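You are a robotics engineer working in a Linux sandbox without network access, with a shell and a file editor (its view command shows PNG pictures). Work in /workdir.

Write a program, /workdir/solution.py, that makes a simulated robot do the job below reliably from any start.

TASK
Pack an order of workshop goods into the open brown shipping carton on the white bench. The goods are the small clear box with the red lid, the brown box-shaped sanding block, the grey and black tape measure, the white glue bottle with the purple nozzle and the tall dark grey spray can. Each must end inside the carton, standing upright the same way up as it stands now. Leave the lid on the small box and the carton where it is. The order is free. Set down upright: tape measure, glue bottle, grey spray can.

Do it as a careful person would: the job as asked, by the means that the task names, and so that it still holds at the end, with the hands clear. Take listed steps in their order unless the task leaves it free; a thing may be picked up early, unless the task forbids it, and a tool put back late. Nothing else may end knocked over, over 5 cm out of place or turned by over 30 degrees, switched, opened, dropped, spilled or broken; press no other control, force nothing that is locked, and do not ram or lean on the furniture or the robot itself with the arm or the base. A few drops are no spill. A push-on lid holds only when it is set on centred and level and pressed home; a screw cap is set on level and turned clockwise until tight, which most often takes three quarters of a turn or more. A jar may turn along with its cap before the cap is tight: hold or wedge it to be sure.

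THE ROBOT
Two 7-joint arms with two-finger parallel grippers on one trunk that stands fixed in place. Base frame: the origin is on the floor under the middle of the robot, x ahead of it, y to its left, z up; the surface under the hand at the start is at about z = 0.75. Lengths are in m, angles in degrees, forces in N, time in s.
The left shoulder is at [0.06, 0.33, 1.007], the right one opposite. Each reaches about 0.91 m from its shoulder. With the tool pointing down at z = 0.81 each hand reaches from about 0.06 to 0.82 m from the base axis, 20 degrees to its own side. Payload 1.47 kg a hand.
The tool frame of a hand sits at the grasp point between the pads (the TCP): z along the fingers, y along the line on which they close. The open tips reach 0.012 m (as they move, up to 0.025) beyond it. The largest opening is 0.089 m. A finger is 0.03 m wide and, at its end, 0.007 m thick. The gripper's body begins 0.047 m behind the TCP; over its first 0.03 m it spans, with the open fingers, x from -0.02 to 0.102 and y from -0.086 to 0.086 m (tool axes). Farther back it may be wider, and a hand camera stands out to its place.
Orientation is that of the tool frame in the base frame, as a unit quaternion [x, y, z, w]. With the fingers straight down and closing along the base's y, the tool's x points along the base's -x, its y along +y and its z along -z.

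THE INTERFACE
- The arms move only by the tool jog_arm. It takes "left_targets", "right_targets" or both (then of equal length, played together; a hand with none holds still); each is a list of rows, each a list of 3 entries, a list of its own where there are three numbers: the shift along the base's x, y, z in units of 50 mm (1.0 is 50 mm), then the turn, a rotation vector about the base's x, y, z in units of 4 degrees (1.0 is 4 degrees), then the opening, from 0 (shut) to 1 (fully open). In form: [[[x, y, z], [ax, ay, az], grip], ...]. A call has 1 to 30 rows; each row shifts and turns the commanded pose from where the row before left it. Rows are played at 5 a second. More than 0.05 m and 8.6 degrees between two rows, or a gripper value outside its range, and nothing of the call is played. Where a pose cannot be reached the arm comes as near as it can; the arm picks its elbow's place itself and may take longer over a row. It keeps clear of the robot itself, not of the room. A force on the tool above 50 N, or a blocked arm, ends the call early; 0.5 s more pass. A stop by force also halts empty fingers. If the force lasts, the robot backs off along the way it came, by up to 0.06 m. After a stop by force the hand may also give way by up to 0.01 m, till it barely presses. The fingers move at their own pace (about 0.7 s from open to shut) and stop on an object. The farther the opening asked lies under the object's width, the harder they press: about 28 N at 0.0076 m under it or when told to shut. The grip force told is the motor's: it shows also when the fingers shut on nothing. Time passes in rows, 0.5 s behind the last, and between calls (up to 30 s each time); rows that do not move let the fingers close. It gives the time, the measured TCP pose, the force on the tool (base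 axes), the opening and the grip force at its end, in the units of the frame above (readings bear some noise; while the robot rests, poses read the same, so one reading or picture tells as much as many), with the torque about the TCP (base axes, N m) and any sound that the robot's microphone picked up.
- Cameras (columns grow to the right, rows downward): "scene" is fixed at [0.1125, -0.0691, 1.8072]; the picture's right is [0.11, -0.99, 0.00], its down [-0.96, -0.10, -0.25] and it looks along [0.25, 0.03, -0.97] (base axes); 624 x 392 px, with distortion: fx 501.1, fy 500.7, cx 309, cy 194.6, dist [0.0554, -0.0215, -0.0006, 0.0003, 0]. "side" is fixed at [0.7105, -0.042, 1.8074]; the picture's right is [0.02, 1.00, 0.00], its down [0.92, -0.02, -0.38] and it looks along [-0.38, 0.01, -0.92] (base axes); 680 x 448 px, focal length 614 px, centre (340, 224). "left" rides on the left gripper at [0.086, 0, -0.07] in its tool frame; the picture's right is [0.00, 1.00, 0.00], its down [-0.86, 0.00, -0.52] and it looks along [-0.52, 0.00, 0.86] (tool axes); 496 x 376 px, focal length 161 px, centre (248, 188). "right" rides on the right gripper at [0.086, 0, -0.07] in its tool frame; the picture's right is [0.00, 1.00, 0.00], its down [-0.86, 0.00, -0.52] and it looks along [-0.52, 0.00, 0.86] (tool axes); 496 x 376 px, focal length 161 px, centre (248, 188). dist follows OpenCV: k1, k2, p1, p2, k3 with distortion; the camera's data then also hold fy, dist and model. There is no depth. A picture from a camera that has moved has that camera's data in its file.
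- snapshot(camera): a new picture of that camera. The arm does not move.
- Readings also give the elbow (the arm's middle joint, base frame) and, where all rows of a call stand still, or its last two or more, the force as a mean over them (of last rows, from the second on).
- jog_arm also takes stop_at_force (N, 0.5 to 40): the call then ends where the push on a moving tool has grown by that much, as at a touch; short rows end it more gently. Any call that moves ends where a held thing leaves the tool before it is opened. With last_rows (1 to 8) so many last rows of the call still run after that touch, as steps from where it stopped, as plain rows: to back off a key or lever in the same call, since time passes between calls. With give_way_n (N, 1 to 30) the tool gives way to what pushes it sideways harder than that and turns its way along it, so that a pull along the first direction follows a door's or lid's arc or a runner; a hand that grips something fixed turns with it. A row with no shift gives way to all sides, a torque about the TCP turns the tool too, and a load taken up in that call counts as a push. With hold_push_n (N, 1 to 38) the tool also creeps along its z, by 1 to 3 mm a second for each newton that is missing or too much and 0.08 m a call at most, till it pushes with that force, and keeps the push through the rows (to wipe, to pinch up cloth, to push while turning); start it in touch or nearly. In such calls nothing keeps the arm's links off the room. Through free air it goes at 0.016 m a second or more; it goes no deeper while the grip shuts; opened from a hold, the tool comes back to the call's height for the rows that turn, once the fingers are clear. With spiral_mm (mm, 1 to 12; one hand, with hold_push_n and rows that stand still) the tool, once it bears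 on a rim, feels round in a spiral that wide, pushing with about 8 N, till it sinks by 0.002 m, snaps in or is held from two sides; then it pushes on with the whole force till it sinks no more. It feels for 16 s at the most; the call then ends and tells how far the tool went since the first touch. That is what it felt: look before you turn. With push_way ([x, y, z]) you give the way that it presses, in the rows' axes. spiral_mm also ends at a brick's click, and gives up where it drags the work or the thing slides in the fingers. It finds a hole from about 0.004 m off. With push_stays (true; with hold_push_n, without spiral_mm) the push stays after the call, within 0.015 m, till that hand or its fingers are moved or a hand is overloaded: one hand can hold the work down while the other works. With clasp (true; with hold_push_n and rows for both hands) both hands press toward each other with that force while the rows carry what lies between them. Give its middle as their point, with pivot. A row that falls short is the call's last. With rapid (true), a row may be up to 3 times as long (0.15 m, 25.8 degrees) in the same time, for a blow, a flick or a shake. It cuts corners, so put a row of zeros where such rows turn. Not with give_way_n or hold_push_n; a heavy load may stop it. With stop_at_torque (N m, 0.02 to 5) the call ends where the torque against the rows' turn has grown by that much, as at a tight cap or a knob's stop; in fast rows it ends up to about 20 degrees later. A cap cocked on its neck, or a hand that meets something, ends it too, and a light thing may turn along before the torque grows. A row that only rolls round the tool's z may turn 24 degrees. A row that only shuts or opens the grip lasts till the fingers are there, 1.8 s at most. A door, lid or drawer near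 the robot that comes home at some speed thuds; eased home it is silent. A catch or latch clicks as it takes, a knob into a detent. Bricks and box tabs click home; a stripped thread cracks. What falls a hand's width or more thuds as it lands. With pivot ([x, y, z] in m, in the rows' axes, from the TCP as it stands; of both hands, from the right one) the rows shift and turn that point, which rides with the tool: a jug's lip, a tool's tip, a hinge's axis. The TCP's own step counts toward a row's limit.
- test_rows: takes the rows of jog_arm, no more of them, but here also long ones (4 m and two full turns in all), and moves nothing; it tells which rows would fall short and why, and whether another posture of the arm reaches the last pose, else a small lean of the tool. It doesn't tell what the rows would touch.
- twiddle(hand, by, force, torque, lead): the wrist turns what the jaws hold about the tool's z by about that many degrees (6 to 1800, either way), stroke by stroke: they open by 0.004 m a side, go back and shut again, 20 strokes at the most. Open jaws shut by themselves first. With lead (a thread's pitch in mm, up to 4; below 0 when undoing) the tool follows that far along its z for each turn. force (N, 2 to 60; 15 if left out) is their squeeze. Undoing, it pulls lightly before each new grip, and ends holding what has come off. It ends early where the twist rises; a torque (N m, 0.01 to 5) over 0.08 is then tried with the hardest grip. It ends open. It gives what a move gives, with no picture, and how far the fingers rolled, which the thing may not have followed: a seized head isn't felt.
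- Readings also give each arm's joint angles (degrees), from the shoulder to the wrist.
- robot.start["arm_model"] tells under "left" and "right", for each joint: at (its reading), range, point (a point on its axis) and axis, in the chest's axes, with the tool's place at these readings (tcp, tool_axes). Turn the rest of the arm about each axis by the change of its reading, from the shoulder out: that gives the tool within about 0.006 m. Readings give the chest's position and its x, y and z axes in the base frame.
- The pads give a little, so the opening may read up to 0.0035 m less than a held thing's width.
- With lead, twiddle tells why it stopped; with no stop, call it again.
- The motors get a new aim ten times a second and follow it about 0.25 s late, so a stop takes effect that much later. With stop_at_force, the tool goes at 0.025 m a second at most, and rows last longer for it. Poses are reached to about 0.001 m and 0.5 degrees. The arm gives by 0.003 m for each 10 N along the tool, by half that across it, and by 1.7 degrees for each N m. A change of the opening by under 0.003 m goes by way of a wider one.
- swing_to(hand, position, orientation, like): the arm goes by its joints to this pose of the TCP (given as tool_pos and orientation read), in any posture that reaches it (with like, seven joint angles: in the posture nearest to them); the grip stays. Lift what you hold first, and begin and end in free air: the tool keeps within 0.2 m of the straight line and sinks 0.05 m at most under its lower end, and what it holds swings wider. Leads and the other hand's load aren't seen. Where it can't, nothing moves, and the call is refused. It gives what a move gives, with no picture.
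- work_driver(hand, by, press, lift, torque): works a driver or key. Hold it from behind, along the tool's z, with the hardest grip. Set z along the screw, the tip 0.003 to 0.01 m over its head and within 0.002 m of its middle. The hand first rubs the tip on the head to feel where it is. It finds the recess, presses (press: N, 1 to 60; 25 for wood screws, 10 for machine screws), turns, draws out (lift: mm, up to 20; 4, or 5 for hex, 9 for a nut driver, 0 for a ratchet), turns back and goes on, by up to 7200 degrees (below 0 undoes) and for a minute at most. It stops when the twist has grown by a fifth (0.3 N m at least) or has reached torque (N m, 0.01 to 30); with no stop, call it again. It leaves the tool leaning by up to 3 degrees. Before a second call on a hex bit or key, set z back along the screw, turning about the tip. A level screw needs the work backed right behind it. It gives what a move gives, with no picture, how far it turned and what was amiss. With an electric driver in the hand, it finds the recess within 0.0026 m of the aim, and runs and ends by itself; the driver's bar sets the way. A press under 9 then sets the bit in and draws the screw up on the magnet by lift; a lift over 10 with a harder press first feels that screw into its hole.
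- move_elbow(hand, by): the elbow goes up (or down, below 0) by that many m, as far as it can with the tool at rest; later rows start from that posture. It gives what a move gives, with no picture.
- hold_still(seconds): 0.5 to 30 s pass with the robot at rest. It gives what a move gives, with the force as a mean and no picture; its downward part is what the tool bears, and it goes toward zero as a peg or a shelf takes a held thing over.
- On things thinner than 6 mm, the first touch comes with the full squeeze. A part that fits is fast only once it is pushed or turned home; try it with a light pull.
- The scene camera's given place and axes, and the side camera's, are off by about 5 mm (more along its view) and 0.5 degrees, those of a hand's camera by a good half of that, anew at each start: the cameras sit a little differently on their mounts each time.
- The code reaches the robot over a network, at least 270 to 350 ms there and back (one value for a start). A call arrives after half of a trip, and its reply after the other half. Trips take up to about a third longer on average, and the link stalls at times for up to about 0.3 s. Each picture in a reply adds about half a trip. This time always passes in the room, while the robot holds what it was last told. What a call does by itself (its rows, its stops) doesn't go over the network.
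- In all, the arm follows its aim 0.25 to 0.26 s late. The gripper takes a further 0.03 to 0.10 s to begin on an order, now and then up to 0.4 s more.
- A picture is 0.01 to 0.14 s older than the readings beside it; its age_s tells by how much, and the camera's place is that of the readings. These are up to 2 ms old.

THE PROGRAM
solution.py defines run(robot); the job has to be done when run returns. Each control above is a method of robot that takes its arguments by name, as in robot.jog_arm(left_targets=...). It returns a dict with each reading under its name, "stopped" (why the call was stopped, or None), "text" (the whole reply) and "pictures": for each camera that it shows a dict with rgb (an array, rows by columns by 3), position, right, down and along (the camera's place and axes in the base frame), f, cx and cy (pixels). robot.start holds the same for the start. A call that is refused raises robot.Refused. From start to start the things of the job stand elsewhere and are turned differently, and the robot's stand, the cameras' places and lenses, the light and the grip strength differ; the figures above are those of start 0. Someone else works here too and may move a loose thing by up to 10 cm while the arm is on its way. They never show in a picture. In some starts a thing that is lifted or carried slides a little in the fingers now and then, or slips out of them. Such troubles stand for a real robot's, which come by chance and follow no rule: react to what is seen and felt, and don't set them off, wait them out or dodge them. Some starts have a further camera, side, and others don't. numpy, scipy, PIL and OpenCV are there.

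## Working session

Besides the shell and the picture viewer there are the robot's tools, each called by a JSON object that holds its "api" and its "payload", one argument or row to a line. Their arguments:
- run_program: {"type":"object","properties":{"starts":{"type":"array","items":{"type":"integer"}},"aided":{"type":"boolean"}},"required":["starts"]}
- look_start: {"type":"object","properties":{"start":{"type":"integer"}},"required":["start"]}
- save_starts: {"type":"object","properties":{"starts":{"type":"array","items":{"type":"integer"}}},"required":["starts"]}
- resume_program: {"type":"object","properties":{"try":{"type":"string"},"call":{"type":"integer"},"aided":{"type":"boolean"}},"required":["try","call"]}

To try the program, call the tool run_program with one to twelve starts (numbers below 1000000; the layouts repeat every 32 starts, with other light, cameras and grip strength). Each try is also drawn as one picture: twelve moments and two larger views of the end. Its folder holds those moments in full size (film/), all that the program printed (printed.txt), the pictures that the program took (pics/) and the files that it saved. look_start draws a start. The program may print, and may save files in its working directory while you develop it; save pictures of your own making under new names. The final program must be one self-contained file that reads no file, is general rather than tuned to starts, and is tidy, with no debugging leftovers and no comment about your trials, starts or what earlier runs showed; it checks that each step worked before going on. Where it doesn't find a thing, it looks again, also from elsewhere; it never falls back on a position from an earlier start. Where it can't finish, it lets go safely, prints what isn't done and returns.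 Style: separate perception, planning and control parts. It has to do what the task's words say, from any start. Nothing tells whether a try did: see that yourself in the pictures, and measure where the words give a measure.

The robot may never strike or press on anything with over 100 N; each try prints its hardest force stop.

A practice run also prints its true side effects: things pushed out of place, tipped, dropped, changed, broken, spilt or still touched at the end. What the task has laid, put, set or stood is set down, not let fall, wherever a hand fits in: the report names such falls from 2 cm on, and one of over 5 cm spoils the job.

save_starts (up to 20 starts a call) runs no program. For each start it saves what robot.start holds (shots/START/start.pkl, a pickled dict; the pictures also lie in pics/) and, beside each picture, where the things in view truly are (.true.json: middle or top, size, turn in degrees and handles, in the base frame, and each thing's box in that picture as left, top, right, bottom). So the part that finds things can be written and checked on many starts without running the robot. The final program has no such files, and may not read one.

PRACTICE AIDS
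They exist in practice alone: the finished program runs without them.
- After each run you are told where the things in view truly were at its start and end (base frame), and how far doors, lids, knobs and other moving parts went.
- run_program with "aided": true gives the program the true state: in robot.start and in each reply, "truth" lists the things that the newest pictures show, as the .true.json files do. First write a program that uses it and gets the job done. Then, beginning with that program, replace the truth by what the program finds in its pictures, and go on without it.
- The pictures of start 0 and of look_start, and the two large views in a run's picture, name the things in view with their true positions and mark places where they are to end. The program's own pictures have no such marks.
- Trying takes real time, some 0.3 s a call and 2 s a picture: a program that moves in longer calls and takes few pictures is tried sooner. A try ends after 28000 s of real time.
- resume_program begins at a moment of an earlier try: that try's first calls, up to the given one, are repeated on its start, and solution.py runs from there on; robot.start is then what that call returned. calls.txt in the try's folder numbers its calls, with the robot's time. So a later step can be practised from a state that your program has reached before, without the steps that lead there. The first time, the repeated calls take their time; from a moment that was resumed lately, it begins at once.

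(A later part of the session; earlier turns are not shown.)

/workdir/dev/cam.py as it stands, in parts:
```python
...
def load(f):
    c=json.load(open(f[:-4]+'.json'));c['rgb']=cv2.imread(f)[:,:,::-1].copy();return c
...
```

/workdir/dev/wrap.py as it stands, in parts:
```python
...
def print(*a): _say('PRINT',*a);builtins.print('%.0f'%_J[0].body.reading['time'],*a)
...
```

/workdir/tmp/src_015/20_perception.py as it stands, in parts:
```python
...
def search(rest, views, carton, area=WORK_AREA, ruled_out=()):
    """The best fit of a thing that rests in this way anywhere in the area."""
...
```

{"api": "run_program", "payload": {
  "starts": [25,20,6,7,8,10],
  "aided": true
}}

```text
start 25: the program ran to its end; ended at 962 s after 330 calls; force stops 0; side effects: glue tipped; tape measure tipped; picture: runs/016_start25/film.png
truly, at the start (base frame, m): peg box middle [0.3, -0.29, 0.78], turned -90.0 degrees; carton top [0.57, -0.101, 0.756], turned -90.0 degrees; sanding block middle [0.358, -0.1, 0.765], turned 82.0 degrees; tape measure middle [0.264, -0.126, 0.783], turned 106.0 degrees; glue bottle middle [0.441, 0.334, 0.837], turned -56.0 degrees; grey primer can middle [0.321, 0.339, 0.857], turned 127.0 degrees; open cardboard box middle [0.567, -0.103, 0.86], turned -90.0 degrees; measuring jug middle [0.635, 0.29, 0.822], turned -30.0 degrees; lid middle [0.3, -0.29, 0.809], turned -90.0 degrees; latex dish middle [0.65, 0.116, 0.775], turned -90.0 degrees; long coir sheet middle [0.375, -0.479, 0.751], its own corners [[0.176, -0.414, 0.751], [0.178, -0.514, 0.751], [0.572, -0.576, 0.751], [0.579, -0.396, 0.751]], 100% lying open; pale coir ply middle [0.365, -0.479, 0.752], its own corners [[0.196, -0.415, 0.752], [0.199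, -0.514, 0.752], [0.532, -0.576, 0.752], [0.537, -0.393, 0.752]], 100% lying open; fine coir wisp middle [0.56, -0.64, 0.754]
truly, at the end (base frame, m): peg box middle [0.547, -0.037, 0.786], turned 90.0 degrees; carton top [0.57, -0.101, 0.756], turned -90.0 degrees; sanding block middle [0.599, -0.188, 0.771], turned -60.0 degrees; tape measure middle [0.51, -0.201, 0.79], turned 57.0 degrees; glue bottle middle [0.544, 0.312, 0.771], turned -6.0 degrees; grey primer can middle [0.643, -0.1, 0.863], turned 39.0 degrees; open cardboard box middle [0.567, -0.103, 0.86], turned -90.0 degrees; lid middle [0.547, -0.037, 0.815], turned 90.0 degrees
0 inject {'tape': ('carry', 0.23), 'can': ('lift', 0.69)}
312 Looking again: this grip on the tape measure lacks room.
319 Looking again: this grip on the tape measure lacks room.
356 Looking again: the tape measure slipped out of the fingers.
480 Looking again: the glue bottle slipped out of the fingers.
536 Looking again: the glue bottle slipped out of the fingers.
595 Looking again: the glue bottle slipped out of the fingers.
646 Looking again: the hand was stopped on its way to the glue bottle.
666 Looking again: the hand was stopped on its way to the glue bottle.
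688 Looking again: the hand was stopped on its way to the glue bottle.
709 Looking again: the hand was stopped on its way to the glue bottle.
730 Looking again: the hand was stopped on its way to the glue bottle.
751 Looking again: the hand was stopped on its way to the glue bottle.
772 Looking again: the hand was stopped on its way to the glue bottle.
782 Looking again: the glue bottle is at another place now.
792 Looking again: the glue bottle is at another place now.
828 Looking again: the spray can slipped out of the fingers.
962 ~~~^^
  File "solution.py", line 1648, in run
    self.pack()
    ~~~~~~~~~^^
  File "solution.py", line 1631, in pack
    self.inspect(waiting)
    ~~~~~~~~~~~~^^^^^^^^^
  File "solution.py", line 1641, in inspect
    self.survey()
    ~~~~~~~~~~~^^
  File "solution.py", line 1423, in survey
    inside = self.look_into_carton()
  File "solution.py", line 1408, in look_into_carton
    views = self.look_over(self.planner.packer(carton), places)
  File "solution.py", line 1400, in look_over
    pictures.append(self.body.picture(hand))
                    ~~~~~~~~~~~~~~~~~^^^^^^
  File "solution.py", line 1270, in picture
    return self.robot.snapshot(camera=hand)["pictures"][hand]
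           ~~~~~~~~~~~~~~~~~~~^^^^^^^^^^^^^
  File "solution.py", line 1699, in g
    if _N[0]>_MAX: raise RuntimeError('call limit')
                   ^^^^^^^^^^^^^^^^^^^^^^^^^^^^^^^^
RuntimeError: call limit

start 20: the program ran to its end; ended at 562 s after 197 calls; force stops 0; side effects: glue tipped; glue was dropped, not set down; glue bottle was let fall 31 cm into its place; picture: runs/016_start20/film.png
truly, at the start (base frame, m): peg box middle [0.35, -0.34, 0.78], turned -90.0 degrees; carton top [0.72, -0.254, 0.756], turned 9.0 degrees; sanding block middle [0.477, 0.027, 0.765], turned 165.0 degrees; tape measure middle [0.478, 0.114, 0.783], turned 180.0 degrees; glue bottle middle [0.465, 0.179, 0.837], turned -8.0 degrees; grey primer can middle [0.458, 0.301, 0.857], turned 167.0 degrees; lid middle [0.35, -0.34, 0.809], turned -90.0 degrees; open cardboard box middle [0.722, -0.256, 0.86], turned 9.0 degrees; long coir sheet middle [0.425, -0.529, 0.751], its own corners [[0.226, -0.464, 0.751], [0.228, -0.564, 0.751], [0.622, -0.626, 0.751], [0.629, -0.446, 0.751]], 100% lying open; pale coir ply middle [0.415, -0.529, 0.752], its own corners [[0.246, -0.465, 0.752], [0.249, -0.564, 0.752], [0.582, -0.626, 0.752], [0.587, -0.443, 0.752]], 100% lying open; tiny coir wisp middle [0.266, -0.448, 0.754]; measuring jug middle [0.685, 0.24, 0.822], turned -30.0 degrees; latex dish middle [0.7, 0.065, 0.775], turned -90.0 degrees
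truly, at the end (base frame, m): peg box middle [0.779, -0.294, 0.786], turned -6.0 degrees; carton top [0.72, -0.254, 0.756], turned 9.0 degrees; sanding block middle [0.628, -0.224, 0.771], turned 145.0 degrees; tape measure middle [0.646, -0.313, 0.789], turned 129.0 degrees; glue bottle middle [0.717, -0.021, 0.782], turned -110.0 degrees; grey primer can middle [0.806, -0.198, 0.863], turned 132.0 degrees; narrow coir offcut middle [0.305, -0.682, 0.753], its own corners [[0.263, -0.677, 0.753], [0.275, -0.709, 0.753], [0.343, -0.685, 0.753], [0.339, -0.658, 0.753]], 100% lying open; pointed coir offcut middle [0.267, -0.682, 0.751], its own corners [[0.189, -0.684, 0.751], [0.189, -0.69, 0.751], [0.347, -0.683, 0.751], [0.342, -0.654, 0.751]], 100% lying open; tiny coir wisp middle [0.266, -0.448, 0.754]; pale coir ply middle [0.415, -0.529, 0.752], its own corners [[0.246, -0.465, 0.752], [0.249, -0.564, 0.752], [0.582, -0.626, 0.752], [0.587, -0.443, 0.752]], 100% lying open; long coir sheet middle [0.425, -0.529, 0.751], its own corners [[0.226, -0.464, 0.751], [0.228, -0.564, 0.751], [0.622, -0.626, 0.751], [0.629, -0.446, 0.751]], 100% lying open; coir fluff middle [0.237, -0.783, 0.758]; shaggy coir mat middle [0.367, -0.768, 0.751], its own corners [[0.171, -0.732, 0.748], [0.179, -0.805, 0.749], [0.558, -0.811, 0.752], [0.563, -0.726, 0.752]], 100% lying open
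0 inject {'tape': ('lift', 0.26), 'glue': ('carry', 0.46)}
214 Looking again: the tape measure slipped out of the fingers.
275 Looking again: the glue bottle slipped out of the fingers.
380 Looking again: the tape measure is no longer between the fingers.
562 Not standing in the carton: glue bottle.

start 6: the program ran to its end; ended at 883 s after 282 calls; force stops 0; side effects: primer can tipped; primer can was dropped, not set down; grey primer can was let fall 34 cm into its place; picture: runs/016_start6/film.png
truly, at the start (base frame, m): peg box middle [0.35, -0.34, 0.78], turned -90.0 degrees; carton top [0.671, -0.213, 0.756], turned 174.0 degrees; sanding block middle [0.355, -0.2, 0.765], turned 11.0 degrees; tape measure middle [0.395, 0.007, 0.783], turned 67.0 degrees; glue bottle middle [0.477, 0.378, 0.837], turned -17.0 degrees; grey primer can middle [0.373, 0.257, 0.857], turned 167.0 degrees; lid middle [0.35, -0.34, 0.809], turned -90.0 degrees; measuring jug middle [0.685, 0.24, 0.822], turned -30.0 degrees; open cardboard box middle [0.669, -0.21, 0.86], turned 174.0 degrees; latex dish middle [0.7, 0.065, 0.775], turned -90.0 degrees; tiny coir wisp middle [0.266, -0.448, 0.754]; pale coir ply middle [0.415, -0.529, 0.752], its own corners [[0.246, -0.465, 0.752], [0.249, -0.564, 0.752], [0.582, -0.626, 0.752], [0.587, -0.443, 0.752]], 100% lying open; long coir sheet middle [0.425, -0.529, 0.751], its own corners [[0.226, -0.464, 0.751], [0.228, -0.564, 0.751], [0.622, -0.626, 0.751], [0.629, -0.446, 0.751]], 100% lying open
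truly, at the end (base frame, m): carton top [0.671, -0.213, 0.756], turned 174.0 degrees; sanding block middle [0.585, -0.155, 0.771], turned 130.0 degrees; tape measure middle [0.745, -0.161, 0.789], turned -111.0 degrees; glue bottle middle [0.559, -0.239, 0.843], turned -50.0 degrees; grey primer can middle [0.589, 0.16, 0.776], turned 94.0 degrees; narrow coir offcut middle [0.305, -0.682, 0.753], its own corners [[0.263, -0.677, 0.753], [0.275, -0.709, 0.753], [0.343, -0.685, 0.753], [0.339, -0.658, 0.753]], 100% lying open; pointed coir offcut middle [0.267, -0.682, 0.751], its own corners [[0.189, -0.684, 0.751], [0.189, -0.69, 0.751], [0.347, -0.683, 0.751], [0.342, -0.654, 0.751]], 100% lying open; pale coir ply middle [0.415, -0.529, 0.752], its own corners [[0.246, -0.465, 0.752], [0.249, -0.564, 0.752], [0.582, -0.626, 0.752], [0.587, -0.443, 0.752]], 100% lying open; tiny coir wisp middle [0.266, -0.448, 0.754]; long coir sheet middle [0.425, -0.529, 0.751], its own corners [[0.226, -0.464, 0.751], [0.228, -0.564, 0.751], [0.622, -0.626, 0.751], [0.629, -0.446, 0.751]], 100% lying open; coir fluff middle [0.237, -0.783, 0.758]; shaggy coir mat middle [0.367, -0.768, 0.751], its own corners [[0.171, -0.732, 0.748], [0.178, -0.805, 0.749], [0.558, -0.811, 0.752], [0.563, -0.726, 0.752]], 100% lying open
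0 inject {'tape': ('carry', 0.29), 'can': ('carry', 0.25)}
159 Looking again: the sanding block is no longer between the fingers.
170 Looking again: the sanding block is at another place now.
270 Looking again: the tape measure slipped out of the fingers.
315 Looking again: the tape measure is at another place now.
324 Looking again: the tape measure is not where it was seen.
590 Looking again: the spray can slipped out of the fingers.
639 Looking again: the hand was stopped on its way to the spray can.
659 Looking again: the hand was stopped on its way to the spray can.
680 Looking again: the hand was stopped on its way to the spray can.
700 Looking again: the hand was stopped on its way to the spray can.
721 Looking again: the hand was stopped on its way to the spray can.
742 Looking again: the hand was stopped on its way to the spray can.
764 Looking again: the hand was stopped on its way to the spray can.
785 Looking again: the hand was stopped on its way to the spray can.
808 Looking again: the hand was stopped on its way to the spray can.
830 Looking again: the hand was stopped on its way to the spray can.
853 Looking again: the hand was stopped on its way to the spray can.
882 Not standing in the carton: spray can.

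start 7: the program ran to its end; ended at 744 s after 252 calls; force stops 0; side effects: none; picture: runs/016_start7/film.png
truly, at the start (base frame, m): peg box middle [0.35, -0.34, 0.78], turned -90.0 degrees; carton top [0.638, -0.272, 0.756], turned -4.0 degrees; sanding block middle [0.343, -0.18, 0.765], turned -44.0 degrees; tape measure middle [0.412, -0.008, 0.783], turned 76.0 degrees; glue bottle middle [0.418, 0.387, 0.837], turned -56.0 degrees; grey primer can middle [0.501, 0.071, 0.857], turned 179.0 degrees; lid middle [0.35, -0.34, 0.809], turned -90.0 degrees; open cardboard box middle [0.64, -0.275, 0.86], turned -4.0 degrees; measuring jug middle [0.685, 0.24, 0.822], turned -30.0 degrees; latex dish middle [0.7, 0.065, 0.775], turned -90.0 degrees; pale coir ply middle [0.415, -0.529, 0.752], its own corners [[0.246, -0.465, 0.752], [0.249, -0.564, 0.752], [0.582, -0.626, 0.752], [0.587, -0.443, 0.752]], 100% lying open; long coir sheet middle [0.425, -0.529, 0.751], its own corners [[0.226, -0.464, 0.751], [0.228, -0.564, 0.751], [0.622, -0.626, 0.751], [0.629, -0.446, 0.751]], 100% lying open; tiny coir wisp middle [0.266, -0.448, 0.754]
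truly, at the end (base frame, m): carton top [0.638, -0.272, 0.756], turned -4.0 degrees; sanding block middle [0.731, -0.246, 0.771], turned 26.0 degrees; tape measure middle [0.561, -0.206, 0.789], turned 115.0 degrees; glue bottle middle [0.714, -0.341, 0.843], turned 179.0 degrees; grey primer can middle [0.63, -0.194, 0.863], turned 167.0 degrees; narrow coir offcut middle [0.305, -0.682, 0.753], its own corners [[0.263, -0.677, 0.753], [0.275, -0.709, 0.753], [0.343, -0.685, 0.753], [0.339, -0.658, 0.753]], 100% lying open; pointed coir offcut middle [0.267, -0.682, 0.751], its own corners [[0.189, -0.684, 0.751], [0.189, -0.69, 0.751], [0.347, -0.683, 0.751], [0.342, -0.654, 0.751]], 100% lying open; pale coir ply middle [0.415, -0.529, 0.752], its own corners [[0.246, -0.465, 0.752], [0.249, -0.564, 0.752], [0.582, -0.626, 0.752], [0.587, -0.443, 0.752]], 100% lying open; tiny coir wisp middle [0.266, -0.448, 0.754]; long coir sheet middle [0.425, -0.529, 0.751], its own corners [[0.226, -0.464, 0.751], [0.228, -0.564, 0.751], [0.622, -0.626, 0.751], [0.629, -0.446, 0.751]], 100% lying open; coir fluff middle [0.237, -0.783, 0.758]; shaggy coir mat middle [0.367, -0.768, 0.751], its own corners [[0.171, -0.732, 0.748], [0.178, -0.805, 0.749], [0.558, -0.811, 0.752], [0.563, -0.726, 0.752]], 100% lying open
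0 inject {'block': ('lift', 0.21), 'can': ('lift', 0.42)}
163 Looking again: the sanding block slipped out of the fingers.
281 Looking again: the tape measure slipped out of the fingers.
314 Looking again: this grip on the tape measure lacks room.
346 Looking again: the tape measure slipped out of the fingers.
398 Looking again: the tape measure is at another place now.
644 Looking again: the spray can slipped out of the fingers.
744 All goods stand in the carton.

start 8: the program ran to its end; ended at 562 s after 184 calls; force stops 0; side effects: none; picture: runs/016_start8/film.png
truly, at the start (base frame, m): peg box middle [0.35, -0.34, 0.78], turned -90.0 degrees; carton top [0.713, -0.227, 0.756], turned 91.0 degrees; sanding block middle [0.399, -0.17, 0.765], turned 172.0 degrees; tape measure middle [0.472, 0.135, 0.783], turned 24.0 degrees; glue bottle middle [0.486, 0.304, 0.837], turned -58.0 degrees; grey primer can middle [0.39, -0.085, 0.857], turned 74.0 degrees; lid middle [0.35, -0.34, 0.809], turned -90.0 degrees; measuring jug middle [0.685, 0.24, 0.822], turned -30.0 degrees; latex dish middle [0.7, 0.065, 0.775], turned -90.0 degrees; tiny coir wisp middle [0.266, -0.448, 0.754]; open cardboard box middle [0.716, -0.225, 0.86], turned 91.0 degrees; pale coir ply middle [0.415, -0.529, 0.752], its own corners [[0.246, -0.465, 0.752], [0.249, -0.564, 0.752], [0.582, -0.626, 0.752], [0.587, -0.443, 0.752]], 100% lying open; long coir sheet middle [0.425, -0.529, 0.751], its own corners [[0.226, -0.464, 0.751], [0.228, -0.564, 0.751], [0.622, -0.626, 0.751], [0.629, -0.446, 0.751]], 100% lying open
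truly, at the end (base frame, m): peg box middle [0.665, -0.178, 0.786], turned -75.0 degrees; sanding block middle [0.768, -0.301, 0.771], turned -39.0 degrees; tape measure middle [0.749, -0.144, 0.789], turned -134.0 degrees; glue bottle middle [0.78, -0.197, 0.843], turned -116.0 degrees; grey primer can middle [0.684, -0.342, 0.863], turned 172.0 degrees; narrow coir offcut middle [0.305, -0.682, 0.753], its own corners [[0.263, -0.677, 0.753], [0.275, -0.709, 0.753], [0.343, -0.685, 0.753], [0.339, -0.658, 0.753]], 100% lying open; pointed coir offcut middle [0.267, -0.682, 0.751], its own corners [[0.189, -0.684, 0.751], [0.189, -0.69, 0.751], [0.347, -0.683, 0.751], [0.342, -0.654, 0.751]], 100% lying open; pale coir ply middle [0.415, -0.529, 0.752], its own corners [[0.246, -0.465, 0.752], [0.249, -0.564, 0.752], [0.582, -0.626, 0.752], [0.587, -0.443, 0.752]], 100% lying open; tiny coir wisp middle [0.266, -0.448, 0.754]; long coir sheet middle [0.425, -0.529, 0.751], its own corners [[0.226, -0.464, 0.751], [0.228, -0.564, 0.751], [0.622, -0.626, 0.751], [0.629, -0.446, 0.751]], 100% lying open; coir fluff middle [0.237, -0.783, 0.758]; shaggy coir mat middle [0.367, -0.768, 0.751], its own corners [[0.171, -0.732, 0.748], [0.178, -0.805, 0.749], [0.558, -0.811, 0.752], [0.563, -0.726, 0.752]], 100% lying open
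0 inject {'can': ('lift', 0.33), 'box': ('lift', 0.69)}
100 Looking again: the small box with the red lid slipped out of the fingers.
395 Looking again: the glue bottle is not where it was seen.
561 All goods stand in the carton.

start 10: the program ran to its end; ended at 830 s after 330 calls; force stops 0; side effects: primer can tipped; peg box tipped; peg box was dropped, not set down; primer can was dropped, not set down; grey primer can was let fall 30 cm into its place; picture: runs/016_start10/film.png
truly, at the start (base frame, m): peg box middle [0.35, -0.29, 0.78], turned -90.0 degrees; carton top [0.662, -0.17, 0.756], turned 94.0 degrees; sanding block middle [0.368, -0.011, 0.765], turned -88.0 degrees; tape measure middle [0.471, 0.16, 0.783], turned 73.0 degrees; glue bottle middle [0.398, 0.318, 0.837], turned 165.0 degrees; grey primer can middle [0.461, 0.033, 0.857], turned -142.0 degrees; lid middle [0.35, -0.29, 0.809], turned -90.0 degrees; open cardboard box middle [0.665, -0.168, 0.86], turned 94.0 degrees; measuring jug middle [0.685, 0.29, 0.822], turned -30.0 degrees; latex dish middle [0.7, 0.115, 0.775], turned -90.0 degrees; tiny coir wisp middle [0.266, -0.398, 0.754]; pale coir ply middle [0.415, -0.479, 0.752], its own corners [[0.246, -0.415, 0.752], [0.249, -0.514, 0.752], [0.582, -0.576, 0.752], [0.587, -0.393, 0.752]], 100% lying open; long coir sheet middle [0.425, -0.479, 0.751], its own corners [[0.226, -0.414, 0.751], [0.228, -0.514, 0.751], [0.622, -0.576, 0.751], [0.629, -0.396, 0.751]], 100% lying open
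truly, at the end (base frame, m): peg box middle [0.383, -0.307, 0.792], turned -143.0 degrees; carton top [0.663, -0.17, 0.756], turned 94.0 degrees; sanding block middle [0.631, -0.249, 0.771], turned 64.0 degrees; tape measure middle [0.626, -0.108, 0.789], turned -41.0 degrees; glue bottle middle [0.715, -0.09, 0.843], turned 70.0 degrees; grey primer can middle [0.346, 0.008, 0.776], turned -97.0 degrees; narrow coir offcut middle [0.305, -0.632, 0.753], its own corners [[0.263, -0.627, 0.753], [0.275, -0.659, 0.753], [0.343, -0.635, 0.753], [0.339, -0.608, 0.753]], 100% lying open; pointed coir offcut middle [0.267, -0.632, 0.751], its own corners [[0.189, -0.634, 0.751], [0.189, -0.64, 0.751], [0.347, -0.633, 0.751], [0.342, -0.604, 0.751]], 100% lying open; coir fluff middle [0.237, -0.733, 0.758]; shaggy coir mat middle [0.367, -0.718, 0.751], its own corners [[0.171, -0.682, 0.748], [0.178, -0.755, 0.749], [0.558, -0.761, 0.752], [0.563, -0.676, 0.752]], 100% lying open; pale coir ply middle [0.415, -0.479, 0.752], its own corners [[0.246, -0.415, 0.752], [0.249, -0.514, 0.752], [0.582, -0.576, 0.752], [0.587, -0.393, 0.752]], 100% lying open; long coir sheet middle [0.425, -0.479, 0.751], its own corners [[0.226, -0.414, 0.751], [0.228, -0.514, 0.751], [0.622, -0.576, 0.751], [0.629, -0.396, 0.751]], 100% lying open; tiny coir wisp middle [0.266, -0.398, 0.754]; lid middle [0.399, -0.329, 0.799], turned -143.0 degrees; open cardboard box middle [0.666, -0.168, 0.86], turned 94.0 degrees
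0 inject {'box': ('carry', 0.47), 'can': ('carry', 0.24)}
109 Looking again: the small box with the red lid slipped out of the fingers.
167 Looking again: the sanding block slipped out of the fingers.
345 Looking again: the glue bottle slipped out of the fingers.
380 Looking again: the small box with the red lid is not where it was seen.
431 Looking again: the small box with the red lid is at another place now.
438 Looking again: the small box with the red lid is not where it was seen.
751 Looking again: the spray can slipped out of the fingers.
790 Looking again: the spray can is at another place now.
819 Looking again: the spray can slipped out of the fingers.
830 n
    self.pack()
    ~~~~~~~~~^^
  File "solution.py", line 1627, in pack
    self.take(step, waiting)
    ~~~~~~~~~^^^^^^^^^^^^^^^
  File "solution.py", line 1618, in take
    self.search_after(first.hand, setback.lost)
    ~~~~~~~~~~~~~~~~~^^^^^^^^^^^^^^^^^^^^^^^^^^
  File "solution.py", line 1432, in search_after
    self.scene.review(self.look_over(hand, places) + self.look_into_carton())
                      ~~~~~~~~~~~~~~^^^^^^^^^^^^^^
  File "solution.py", line 1400, in look_over
    pictures.append(self.body.picture(hand))
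                    ~~~~~~~~~~~~~~~~~^^^^^^
  File "solution.py", line 1270, in picture
    return self.robot.snapshot(camera=hand)["pictures"][hand]
           ~~~~~~~~~~~~~~~~~~~^^^^^^^^^^^^^
  File "solution.py", line 1699, in g
    if _N[0]>_MAX: raise RuntimeError('call limit')
                   ^^^^^^^^^^^^^^^^^^^^^^^^^^^^^^^^
RuntimeError: call limit
```

```bash
cd /workdir; grep -c REFUSED runs/016*/log.txt; grep -h REFUSED runs/016*/log.txt | cut -c1-200 | head -5; grep -h -o "elb [0-9]*" runs/016*/log.txt | sort | uniq -c | sort -k3 -n | tail -32 | tr '\n' ' '; grep -h -B1 " mov " runs/016*/log.txt | cut -c1-170 | head -20; awk '$1>=340 && $1<=700' runs/016_start25/log.txt | grep -v "refit\|swi \|look_over\|swing_over" | cut -c1-230
```

```text
runs/016_start10/log.txt:0
runs/016_start20/log.txt:0
runs/016_start25/log.txt:0
runs/016_start6/log.txt:0
runs/016_start7/log.txt:0
runs/016_start8/log.txt:0
    901 elb 0     115 elb 1      46 elb 2      26 elb 3      28 elb 4       2 elb 5       1 elb 6      15 elb 7       3 elb 8       2 elb 9       2 elb 11       1 elb 12       1 elb 15       1 elb 17       3 elb 19       1 elb 24 633     jog l travel<set_down [0.37  0.207 1.084] [-90.  70.] w 0.0652 F [-0.1, 0.0, -2.4] elb 19 
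638     mov l raise_elbow<travel [0.37  0.207 1.084] [-90.  70.] w 0.0652 F [-0.3, 0.5, -2.8] elb 7  row 1
--
422     jog r travel<set_down [ 0.516 -0.185  1.054] [-120.   30.] w 0.0322 F [-0.6, 0.2, -3.1] elb 19 
427     mov r raise_elbow<travel [ 0.517 -0.185  1.054] [-120.   30.] w 0.0322 F [0.6, -0.3, -2.7] elb 3  row 1
344   pic 27 right close_on<transfer<take
344   has_moved False tape(0.265,-0.124,106)[e 1,2,-0] q0.58 c1.0 cpu 0.0
344     jog r set_opening<close_on [ 0.269 -0.137  0.799] [-74.  -0.] w 0.0322 F [-0.7, -0.4, -0.4] elb 1 
346     jog r transfer<take [ 0.271 -0.138  1.053] [-74.   0.] w 0.0322 F [0.5, -0.7, -2.8] elb 1 
350 INJECT tape carry 0.23 6 28
350     jog r travel<set_down [ 0.52  -0.19   1.052] [45.  0.] w 0.0 F [-0.3, -0.1, 0.7] elb 0 
356 PRINT Looking again: the tape measure slipped out of the fingers.
377   find_carton carton(0.570,-0.100,90)[e -0,1,0] cpu 1.9
377   nearby box(0.542,-0.031,-92)[e -5,6,-2] q0.57 c4.0 cpu 0.4
377   nearby block(0.602,-0.184,-62)[e 3,4,-2] q0.57 c3.9 cpu 0.4
377   find tape(0.393,-0.293,86)[e 1,6,-22 tilt103] q0.47 c0.7 cpu 1.7
377   nearby glue(0.438,0.336,129)[e -3,2,5] q0.40 c2.3 cpu 2.8
377   nearby can(0.316,0.344,0)[e -5,5,0] q0.77 c1.8 cpu 1.4
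377   next_step right tape(0.393,-0.293,86)[e 1,6,-22 tilt103] room 10 lean 30 pose [ 0.391 -0.308  0.798  1.499  0.524] -> right tape(0.511,-0.201,-120)[e 119,98,-48 tilt103] room 14 lean 30 pose [ 0.519 -0.188  0.804  4.189  0.5
392     jog r travel<hover [ 0.391 -0.309  1.052] [86. 30.] w 0.06 F [0.5, -0.5, -0.4] elb 0 
393   pic 32 right hover<close_on<transfer
393   nearby tape(0.393,-0.301,114)[e 1,-2,6 tilt103] q0.68 c1.0 cpu 0.2
393     jog r reach_down<close_on [ 0.4   -0.314  0.874] [114.  30.] w 0.06 F [0.0, 0.6, 0.3] elb 0 
404   pic 33 right close_on<transfer<take
404   nearby tape(0.393,-0.299,112)[e 1,-0,4 tilt103] q0.68 c1.0 cpu 0.2
404     jog r reach_down<close_on [ 0.399 -0.314  0.799] [113.  30.] w 0.06 F [0.4, 0.3, 0.4] elb 0 
409   pic 34 right close_on<transfer<take
409   has_moved False tape(0.393,-0.299,113)[e 1,-0,5 tilt103] q0.67 c1.0 cpu 0.0
409     jog r set_opening<close_on [ 0.399 -0.314  0.799] [113.  30.] w 0.0322 F [-0.4, 0.1, -0.2] elb 0 
412     jog r transfer<take [ 0.399 -0.313  1.052] [113.  30.] w 0.0322 F [0.0, 0.3, -2.1] elb 0 
415     jog r travel<set_down [ 0.469 -0.237  1.053] [-25.  30.] w 0.0322 F [-0.2, -0.1, -3.2] elb 24 
422     jog r travel<set_down [ 0.516 -0.185  1.054] [-120.   30.] w 0.0322 F [-0.6, 0.2, -3.1] elb 19 
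427     mov r raise_elbow<travel [ 0.517 -0.185  1.054] [-120.   30.] w 0.0322 F [0.6, -0.3, -2.7] elb 3  row 1
429   pic 35 right check_place<set_down<transfer
429   track_carton carton(0.570,-0.100,90)[e -0,1,0] cpu 0.1
429     jog r touch_down<lower [ 0.518 -0.189  0.825] [-120.   30.] w 0.0322 F [0.5, 0.3, -3.1] elb 7 
440     jog r touch_down<lower [ 0.518 -0.188  0.817] [-120.   30.] w 0.0322 F [0.6, 0.4, -3.4] elb 7 stopped in row 8 (right hand): the force on the tool changed by as muc
442     jog r set_opening<transfer [ 0.518 -0.188  0.818] [-120.   30.] w 0.0463 F [-0.3, 0.1, -0.3] elb 7 
444     jog r back_up<transfer [ 0.52  -0.188  1.053] [-120.   30.] w 0.0463 F [0.1, 0.0, -0.1] elb 5 
447   pic 36 right transfer<take<pack
447   next_step right glue(0.438,0.335,129)[e -3,1,5] room 25 lean 30 pose [0.438 0.335 0.905 1.73  0.524] -> right glue(0.637,-0.003,60)[e 196,-337,-64] room 14 lean 30 pose [ 0.637 -0.003  0.911  6.807  0.524] cpu 0.7
455     jog r travel<hover [0.4   0.281 1.16 ] [99. 30.] w 0.0638 F [0.0, 0.8, 0.0] elb 0 
456   pic 37 right hover<close_on<transfer
456   nearby glue(0.440,0.335,119)[e -1,1,-5] q0.52 c0.8 cpu 0.6
456     jog r reach_down<close_on [0.44  0.334 0.981] [90. 30.] w 0.0638 F [0.1, 0.6, 0.0] elb 0 
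467   pic 38 right close_on<transfer<take
467   nearby glue(0.441,0.336,124)[e -0,2,0] q0.54 c0.8 cpu 0.6
467     jog r reach_down<close_on [0.441 0.336 0.906] [94. 30.] w 0.0638 F [-0.3, -0.4, -0.7] elb 1 
473   pic 39 right close_on<transfer<take
473   has_moved False glue(0.441,0.336,125)[e -0,2,1] q0.69 c0.8 cpu 0.0
473     jog r set_opening<close_on [0.441 0.336 0.906] [95. 30.] w 0.0291 F [-0.2, -0.6, -1.1] elb 1 
475     jog r transfer<take [0.431 0.322 1.081] [94. 31.] w 0.0001 F [-0.4, 0.1, 1.5] elb 0 stopped in row 9 (right hand): the held thing left the tool; the comma
478     jog r back_up<check_hold [0.405 0.286 1.156] [94. 30.] w 0.0001 F [-0.6, 0.1, 1.4] elb 0 
480 PRINT Looking again: the glue bottle slipped out of the fingers.
496   find_carton carton(0.570,-0.100,90)[e 0,1,0] cpu 2.3
496   nearby box(0.549,-0.031,-88)[e 2,6,2] q0.56 c2.2 cpu 0.5
496   nearby block(0.602,-0.184,-60)[e 3,4,-0] q0.60 c2.6 cpu 0.5
496   nearby tape(0.512,-0.198,-120)[e 2,3,3 tilt103] q0.48 c2.0 cpu 0.9
496   find glue(0.446,0.338,124)[e -2,2,4] q0.50 c3.0 cpu 5.1
496   nearby can(0.316,0.342,0)[e -5,3,0] q0.58 c2.6 cpu 1.5
496   next_step right glue(0.446,0.338,124)[e -2,2,4] room 25 lean 30 pose [0.446 0.338 0.905 1.383 0.524] -> right glue(0.637,-0.019,75)[e 189,-355,-45] room 17 lean 30 pose [ 0.637 -0.019  0.911  6.81   0.524] cpu 1.0
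511     jog r travel<hover [0.422 0.297 1.159] [79. 30.] w 0.0641 F [0.0, -0.3, 0.7] elb 0 
513   pic 44 right hover<close_on<transfer
513   nearby can(0.296,0.339,0)[e -25,-0,0] q0.34 c0.7 cpu 0.1
513   nearby glue(0.447,0.338,117)[e -1,2,-3] q0.50 c0.8 cpu 0.7
513     jog r reach_down<close_on [0.446 0.338 0.981] [72. 30.] w 0.0641 F [0.8, 0.7, 0.5] elb 0 
524   pic 45 right close_on<transfer<take
524   nearby glue(0.447,0.338,122)[e -1,2,2] q0.56 c0.8 cpu 0.7
524     jog r reach_down<close_on [0.449 0.338 0.905] [76. 30.] w 0.0641 F [0.7, 1.2, -0.9] elb 1 
529   pic 46 right close_on<transfer<take
529   has_moved False glue(0.448,0.338,121)[e -0,2,1] q0.68 c0.7 cpu 0.1
529     jog r set_opening<close_on [0.449 0.338 0.905] [76. 30.] w 0.0293 F [-0.1, 0.5, 0.3] elb 1 
532     jog r transfer<take [0.445 0.331 1.077] [76. 30.] w 0.0001 F [0.8, -0.4, -0.5] elb 0 stopped in row 9 (right hand): the held thing left the tool; the comma
534     jog r back_up<check_hold [0.422 0.299 1.161] [76. 30.] w 0.0001 F [0.4, -0.4, -0.7] elb 0 
536 PRINT Looking again: the glue bottle slipped out of the fingers.
553   find_carton carton(0.570,-0.100,90)[e -0,1,0] cpu 1.9
553   nearby box(0.549,-0.030,-88)[e 2,7,2] q0.56 c2.1 cpu 0.4
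553   nearby block(0.602,-0.184,-61)[e 3,4,-1] q0.61 c2.5 cpu 0.4
553   nearby tape(0.511,-0.197,-114)[e 1,4,9 tilt103] q0.54 c2.0 cpu 0.8
553   find glue(0.444,0.338,123)[e -3,1,3] q0.47 c3.0 cpu 5.2
553   nearby can(0.317,0.341,0)[e -4,2,0] q0.61 c2.6 cpu 1.5
553   next_step right glue(0.444,0.338,123)[e -3,1,3] room 25 lean 30 pose [0.444 0.338 0.905 1.619 0.524] -> right glue(0.636,-0.003,60)[e 189,-340,-60] room 13 lean 30 pose [ 0.636 -0.003  0.911  6.807  0.524] cpu 1.0
568     jog r travel<hover [0.406 0.288 1.159] [93. 30.] w 0.0641 F [-0.2, 0.6, 0.0] elb 0 
570   pic 51 right hover<close_on<transfer
570   nearby tape(0.508,-0.201,-145)[e -2,-0,-22 tilt103] q0.00 c0.5 cpu 0.1
570   nearby glue(0.446,0.338,121)[e -1,1,1] q0.50 c0.8 cpu 0.7
570     jog r reach_down<close_on [0.447 0.338 0.981] [92. 30.] w 0.0641 F [0.9, 0.4, 0.3] elb 0 
580   pic 52 right close_on<transfer<take
580   nearby glue(0.446,0.338,120)[e -1,1,0] q0.55 c0.8 cpu 0.7
580     jog r reach_down<close_on [0.446 0.337 0.906] [90. 30.] w 0.0641 F [-0.2, -0.7, 0.2] elb 0 
586   pic 53 right close_on<transfer<take
586   has_moved False glue(0.446,0.338,120)[e -1,1,0] q0.66 c0.8 cpu 0.0
586     jog r set_opening<close_on [0.446 0.337 0.906] [90. 30.] w 0.0291 F [0.2, -0.3, 0.6] elb 0 
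588     jog r transfer<take [0.412 0.289 1.159] [90. 30.] w 0.0291 F [-0.1, -0.6, -2.8] elb 0 
592     jog r travel<set_down [0.549 0.115 1.159] [54. 30.] w 0.0 F [0.0, -0.8, 0.3] elb 1 stopped in row 11 (right hand): the held thing left the tool; the comm
595 PRINT Looking again: the glue bottle slipped out of the fingers.
612   find_carton carton(0.570,-0.100,90)[e -0,1,0] cpu 2.0
612   nearby box(0.543,-0.030,-92)[e -4,7,-2] q0.58 c3.2 cpu 0.5
612   nearby block(0.602,-0.185,-61)[e 3,3,-1] q0.63 c3.0 cpu 0.5
612   nearby tape(0.511,-0.199,-118)[e 1,2,5 tilt103] q0.55 c3.0 cpu 0.8
612   find glue(0.540,0.316,174,lying)[e -4,4,0 tilt90] q0.27 c3.1 cpu 4.7
612   nearby can(0.317,0.341,0)[e -4,2,0] q0.73 c2.5 cpu 1.2
612   next_step left glue(0.540,0.316,174,lying)[e -4,4,0 tilt90] room 25 lean -60 pose [ 0.54   0.308  0.779 -1.674  0.524] -> left glue(0.290,-0.040,180)[e -254,-352,6 tilt90] room 25 lean -60 pose [ 0.29  -0.048  0.83   4.712 -
626     jog r travel<park [ 0.3  -0.6   1.14] [0. 0.] w 0.0888 F [0.6, 0.4, 0.4] elb 0 
631     jog l travel<hover [0.54  0.308 1.034] [-96.  30.] w 0.089 F [0.3, -0.8, 0.2] elb 0 
633   pic 58 left hover<close_on<transfer
633   nearby glue(0.541,0.314,172,lying)[e -3,2,-2 tilt90] q0.36 c0.9 cpu 0.6
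633     jog l reach_down<close_on [0.54  0.305 0.864] [-98.  30.] w 0.089 F [-0.2, 0.0, 1.2] elb 0 stopped in row 23 (left hand): the force on the tool changed by as muc
643     jog l back_up<close_on [0.541 0.306 1.033] [-98.  30.] w 0.089 F [-0.1, 0.6, -1.6] elb 0 
646 PRINT Looking again: the hand was stopped on its way to the glue bottle.
646   next_step left glue(0.541,0.314,172,lying)[e -3,2,-2 tilt90] room 25 lean 60 pose [ 0.54   0.306  0.779  1.432 -0.524] -> left glue(0.290,-0.040,180)[e -254,-352,6 tilt90] room 25 lean 60 pose [ 0.29  -0.048  0.83   1.571  1
653     jog l travel<hover [0.54  0.307 1.035] [ 82. -30.] w 0.089 F [-0.6, 0.4, -0.1] elb 0 
654   pic 59 left hover<close_on<transfer
654   nearby glue(0.543,0.313,173,lying)[e -1,1,-1 tilt90] q0.28 c0.5 cpu 0.7
654     jog l reach_down<close_on [0.542 0.306 0.869] [ 83. -30.] w 0.089 F [-0.4, -0.3, 1.3] elb 0 stopped in row 22 (left hand): the force on the tool changed by as muc
664     jog l back_up<close_on [0.544 0.304 1.033] [ 82. -30.] w 0.089 F [-0.8, 0.1, 0.0] elb 0 
666 PRINT Looking again: the hand was stopped on its way to the glue bottle.
666   next_step left glue(0.543,0.313,173,lying)[e -1,1,-1 tilt90] room 25 lean -60 pose [ 0.542  0.306  0.779 -1.701  0.524] -> left glue(0.290,-0.040,180)[e -254,-352,6 tilt90] room 25 lean -60 pose [ 0.29  -0.048  0.83   4.712 
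673     jog l travel<hover [0.542 0.306 1.034] [-97.  30.] w 0.089 F [0.3, -0.5, -0.7] elb 0 
675   pic 60 left hover<close_on<transfer
675   nearby glue(0.541,0.314,171,lying)[e -3,2,-3 tilt90] q0.35 c0.9 cpu 0.8
675     jog l reach_down<close_on [0.54  0.306 0.864] [-98.  30.] w 0.089 F [-0.7, -0.3, 0.4] elb 0 stopped in row 23 (left hand): the force on the tool changed by as muc
685     jog l back_up<close_on [0.539 0.307 1.034] [-99.  30.] w 0.089 F [-1.3, 1.0, 0.5] elb 0 
688 PRINT Looking again: the hand was stopped on its way to the glue bottle.
688   next_step left glue(0.541,0.314,171,lying)[e -3,2,-3 tilt90] room 25 lean 60 pose [ 0.54   0.306  0.779  1.42  -0.524] -> left glue(0.310,0.000,180)[e -234,-312,6 tilt90] room 25 lean 60 pose [ 0.31  -0.008  0.83   1.571  1.
695     jog l travel<hover [0.54  0.307 1.033] [ 81. -30.] w 0.089 F [-0.6, 0.2, -1.2] elb 0 
697   pic 61 left hover<close_on<transfer
697   nearby glue(0.542,0.311,173,lying)[e -2,-1,-1 tilt90] q0.27 c0.6 cpu 0.7
697     jog l reach_down<close_on [0.541 0.304 0.869] [ 83. -30.] w 0.089 F [0.6, 0.0, 1.2] elb 0 stopped in row 22 (left hand): the force on the tool changed by as muc
```

```bash
cd /workdir; cat > dev/slides.py <<'EOF'
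import re,sys,glob
for d in sorted(sum((glob.glob('/workdir/runs/'+a) for a in sys.argv[1:]),[])):
    out=[];cur=None;inj=False
    for l in open(d+'/log.txt'):
        m=re.search(r'next_step (\w+) (\w+)\(.*? lean (-?\d+) pose \[(.*?)\] -> .*? pose \[(.*?)\]',l)
        if m: cur=(m[2],int(m[3]),float(m[5].split()[2]));inj=False;z=None
        if 'INJECT' in l: inj=True
        m=re.search(r'touch_down<lower \[(.*?)\]',l)
        if m: z=float(m[1].split()[2])
        if 'set_opening<transfer' in l and z: out.append('%s/%d:%+.0f'%(cur[0],cur[1],(z-cur[2])*1000))
        if 'slipped' in l: out.append('%s/%d:%s'%(cur[0],cur[1],'inj' if inj else 'OUT'))
    print(d.split('/')[-1],' '.join(out))
EOF
python3 dev/slides.py '01[456]*'; grep -h "gripper_force\|gripper force" runs/016_start25/calls.txt | head -3; head -c 1500 runs/016_start25/calls.txt
```

```text
1 1.5 s jog_arm
2 4.7 s swing_to
3 6.3 s jog_arm
4 8.0 s jog_arm
5 11.8 s swing_to
6 13.5 s jog_arm
7 15.6 s swing_to
8 17.3 s jog_arm
9 17.7 s snapshot
10 20.7 s swing_to
11 23.1 s jog_arm
12 23.5 s snapshot
13 26.5 s swing_to
14 28.1 s jog_arm
15 30.2 s swing_to
16 31.9 s jog_arm
17 32.2 s snapshot
18 34.5 s swing_to
19 36.2 s jog_arm
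20 36.6 s snapshot
21 42.4 s swing_to
22 44.1 s jog_arm
23 44.4 s snapshot
24 46.8 s swing_to
25 49.3 s jog_arm
26 49.7 s snapshot
27 72.6 s swing_to
28 74.3 s jog_arm
29 79.4 s swing_to
30 81.0 s jog_arm
31 81.4 s snapshot
32 90.5 s jog_arm
33 90.9 s snapshot
34 95.5 s jog_arm
35 95.8 s snapshot
36 98.0 s jog_arm
37 101.3 s jog_arm
38 105.6 s jog_arm
39 106.0 s snapshot
40 116.9 s jog_arm
41 121.1 s jog_arm
42 122.6 s jog_arm
43 125.9 s jog_arm
44 126.3 s snapshot
45 134.7 s jog_arm
46 138.5 s swing_to
47 140.2 s jog_arm
48 143.6 s swing_to
49 145.3 s jog_arm
50 145.7 s snapshot
51 154.5 s jog_arm
52 154.9 s snapshot
53 159.5 s jog_arm
54 160.0 s snapshot
55 162.0 s jog_arm
56 165.2 s jog_arm
57 172.2 s jog_arm
58 173.9 s jog_arm
59 174.3 s snapshot
60 184.9 s jog_arm
61 189.4 s jog_arm
62 190.8 s jog_arm
63 193.9 s jog_arm
64 194.3 s snapshot
65 204.8 s jog_arm
66 208.9 s swing_to
67 210.6 s jog_arm
68 213.9 s swing_to
69 215.9 s jog_arm
70 216.4 s snapshot
71 225.8 s jog_arm
72 230.0 s jog_arm
73 234.7 s jog_arm
74 237.6 s jog_arm
75 237.9 s snapshot
76 242.4 s jog_arm
77 245.7 s swing_to
78 247.3 s jog_arm
79 252.2 s swing_to
80 254.1 s joTraceback (most recent call last):
  File "/workdir/dev/slides.py", line 10, in <module>
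    if 'set_opening<transfer' in l and z: out.append('%s/%d:%+.0f'%(cur[0],cur[1],(z-cur[2])*1000))
                                       ^
NameError: name 'z' is not defined
```

```bash
cd /workdir; grep -m2 next_step runs/014_start0/log.txt | cut -c1-300; sed -i 's/out=\[\];cur=None;inj=False/out=[];cur=("?",0,0);inj=False;z=None/' dev/slides.py; python3 dev/slides.py '01[456]*'; python3 - <<'EOF'
import pickle,glob
for d in sorted(glob.glob('/workdir/runs/01[456]*')):
    try: L=pickle.load(open(d+'/log2.pkl','rb'))['log']
    except Exception as e: continue
    f=[e['reading'][e['cam']+'_gripper_force'] for e in L if e['held']]
    print(d.split('/')[-1],f[:8])
EOF
```

```text
014_start0 
014_start11 
014_start17 ?/0:OUT ?/0:OUT
014_start28 
014_start5 
014_start9 
015_start11 box/0:+1 block/0:+0 tape/30:+0 glue/30:+1 can/30:+1
015_start20 box/0:+2 block/0:+2 tape/-15:+0 glue/30:+1 can/30:+0
015_start21 box/0:+1 block/30:+0 tape/0:+0 glue/15:+0 can/30:+0
015_start24 box/0:+1 block/0:+11 tape/-15:+0 glue/30:+2 can/0:+2
015_start25 box/0:+1 box/0:+0 block/45:+4 block/0:+1 tape/30:+1 glue/30:OUT glue/15:+11 can/15:+4
015_start26 box/0:+1 block/15:-2 tape/-30:+0 glue/30:+1 can/0:+1
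015_start3 block/15:+1 box/0:+1 tape/0:+0 glue/0:+0 glue/30:+0 can/15:+0
015_start4 box/0:+0 block/0:+2 tape/-15:+1 glue/0:+0 glue/30:+0 can/30:-2
016_start10 box/0:inj block/30:OUT block/30:+0 tape/0:+6 glue/30:OUT glue/70:+1 glue/30:+1 can/30:inj can/70:OUT
016_start20 box/0:+0 block/15:+0 tape/-15:inj glue/30:inj can/30:+2 tape/-45:-2 tape/0:+0
016_start25 box/0:+2 box/0:+0 block/0:+16 tape/0:inj tape/30:+13 glue/30:OUT glue/30:OUT glue/30:OUT can/15:inj can/15:+2
016_start6 box/0:+0 block/0:+2 tape/0:inj tape/0:+1 glue/0:+0 glue/15:+0 can/30:inj
016_start7 box/0:+0 block/0:inj block/0:+20 tape/30:OUT tape/0:OUT tape/65:+3 tape/0:+1 glue/30:+9 can/30:inj can/30:+7
016_start8 box/0:inj box/0:+1 block/15:+5 block/0:+0 tape/15:+5 glue/30:+3 can/15:+5
014_start0 [27.5, 27.6, 27.9, 28.0, 27.9]
014_start11 [28.1, 27.6, 27.6, 27.7, 27.9, 27.9, 27.0, 27.8]
014_start17 [27.9, 27.5, 28.4, 27.8, 27.6]
014_start28 [27.8, 28.4, 28.8, 27.4, 27.8]
014_start5 [27.1, 27.8, 28.1, 28.3, 27.8]
014_start9 [26.4, 27.3, 27.6, 26.9, 26.9]
015_start11 [28.1, 27.9, 27.5, 27.3, 28.1]
015_start20 [19.7, 21.0, 21.0, 21.3, 21.4]
015_start21 [28.0, 27.6, 27.6, 27.8, 27.9]
015_start24 [27.8, 28.1, 28.1, 28.0, 27.3]
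015_start25 [27.6, 27.2, 27.6, 27.8, 27.5, 28.0, 26.8]
015_start26 [27.4, 27.5, 28.0, 28.2, 27.8]
015_start3 [27.9, 27.4, 28.1, 28.4, 28.0, 27.4]
015_start4 [21.9, 21.1, 22.0, 21.9, 22.1, 21.9]
016_start10 [19.9, 20.4, 20.0, 20.5]
016_start20 [20.5, 20.7, 21.4, 21.1, 20.6]
016_start25 [27.7, 27.1, 27.4, 28.2, 27.9]
016_start6 [23.8, 21.7, 23.8, 23.4, 23.4]
016_start7 [20.7, 23.1, 23.1, 22.7, 23.8, 23.0]
016_start8 [26.4, 25.9, 27.5, 28.7, 27.7, 28.5, 26.9]
```

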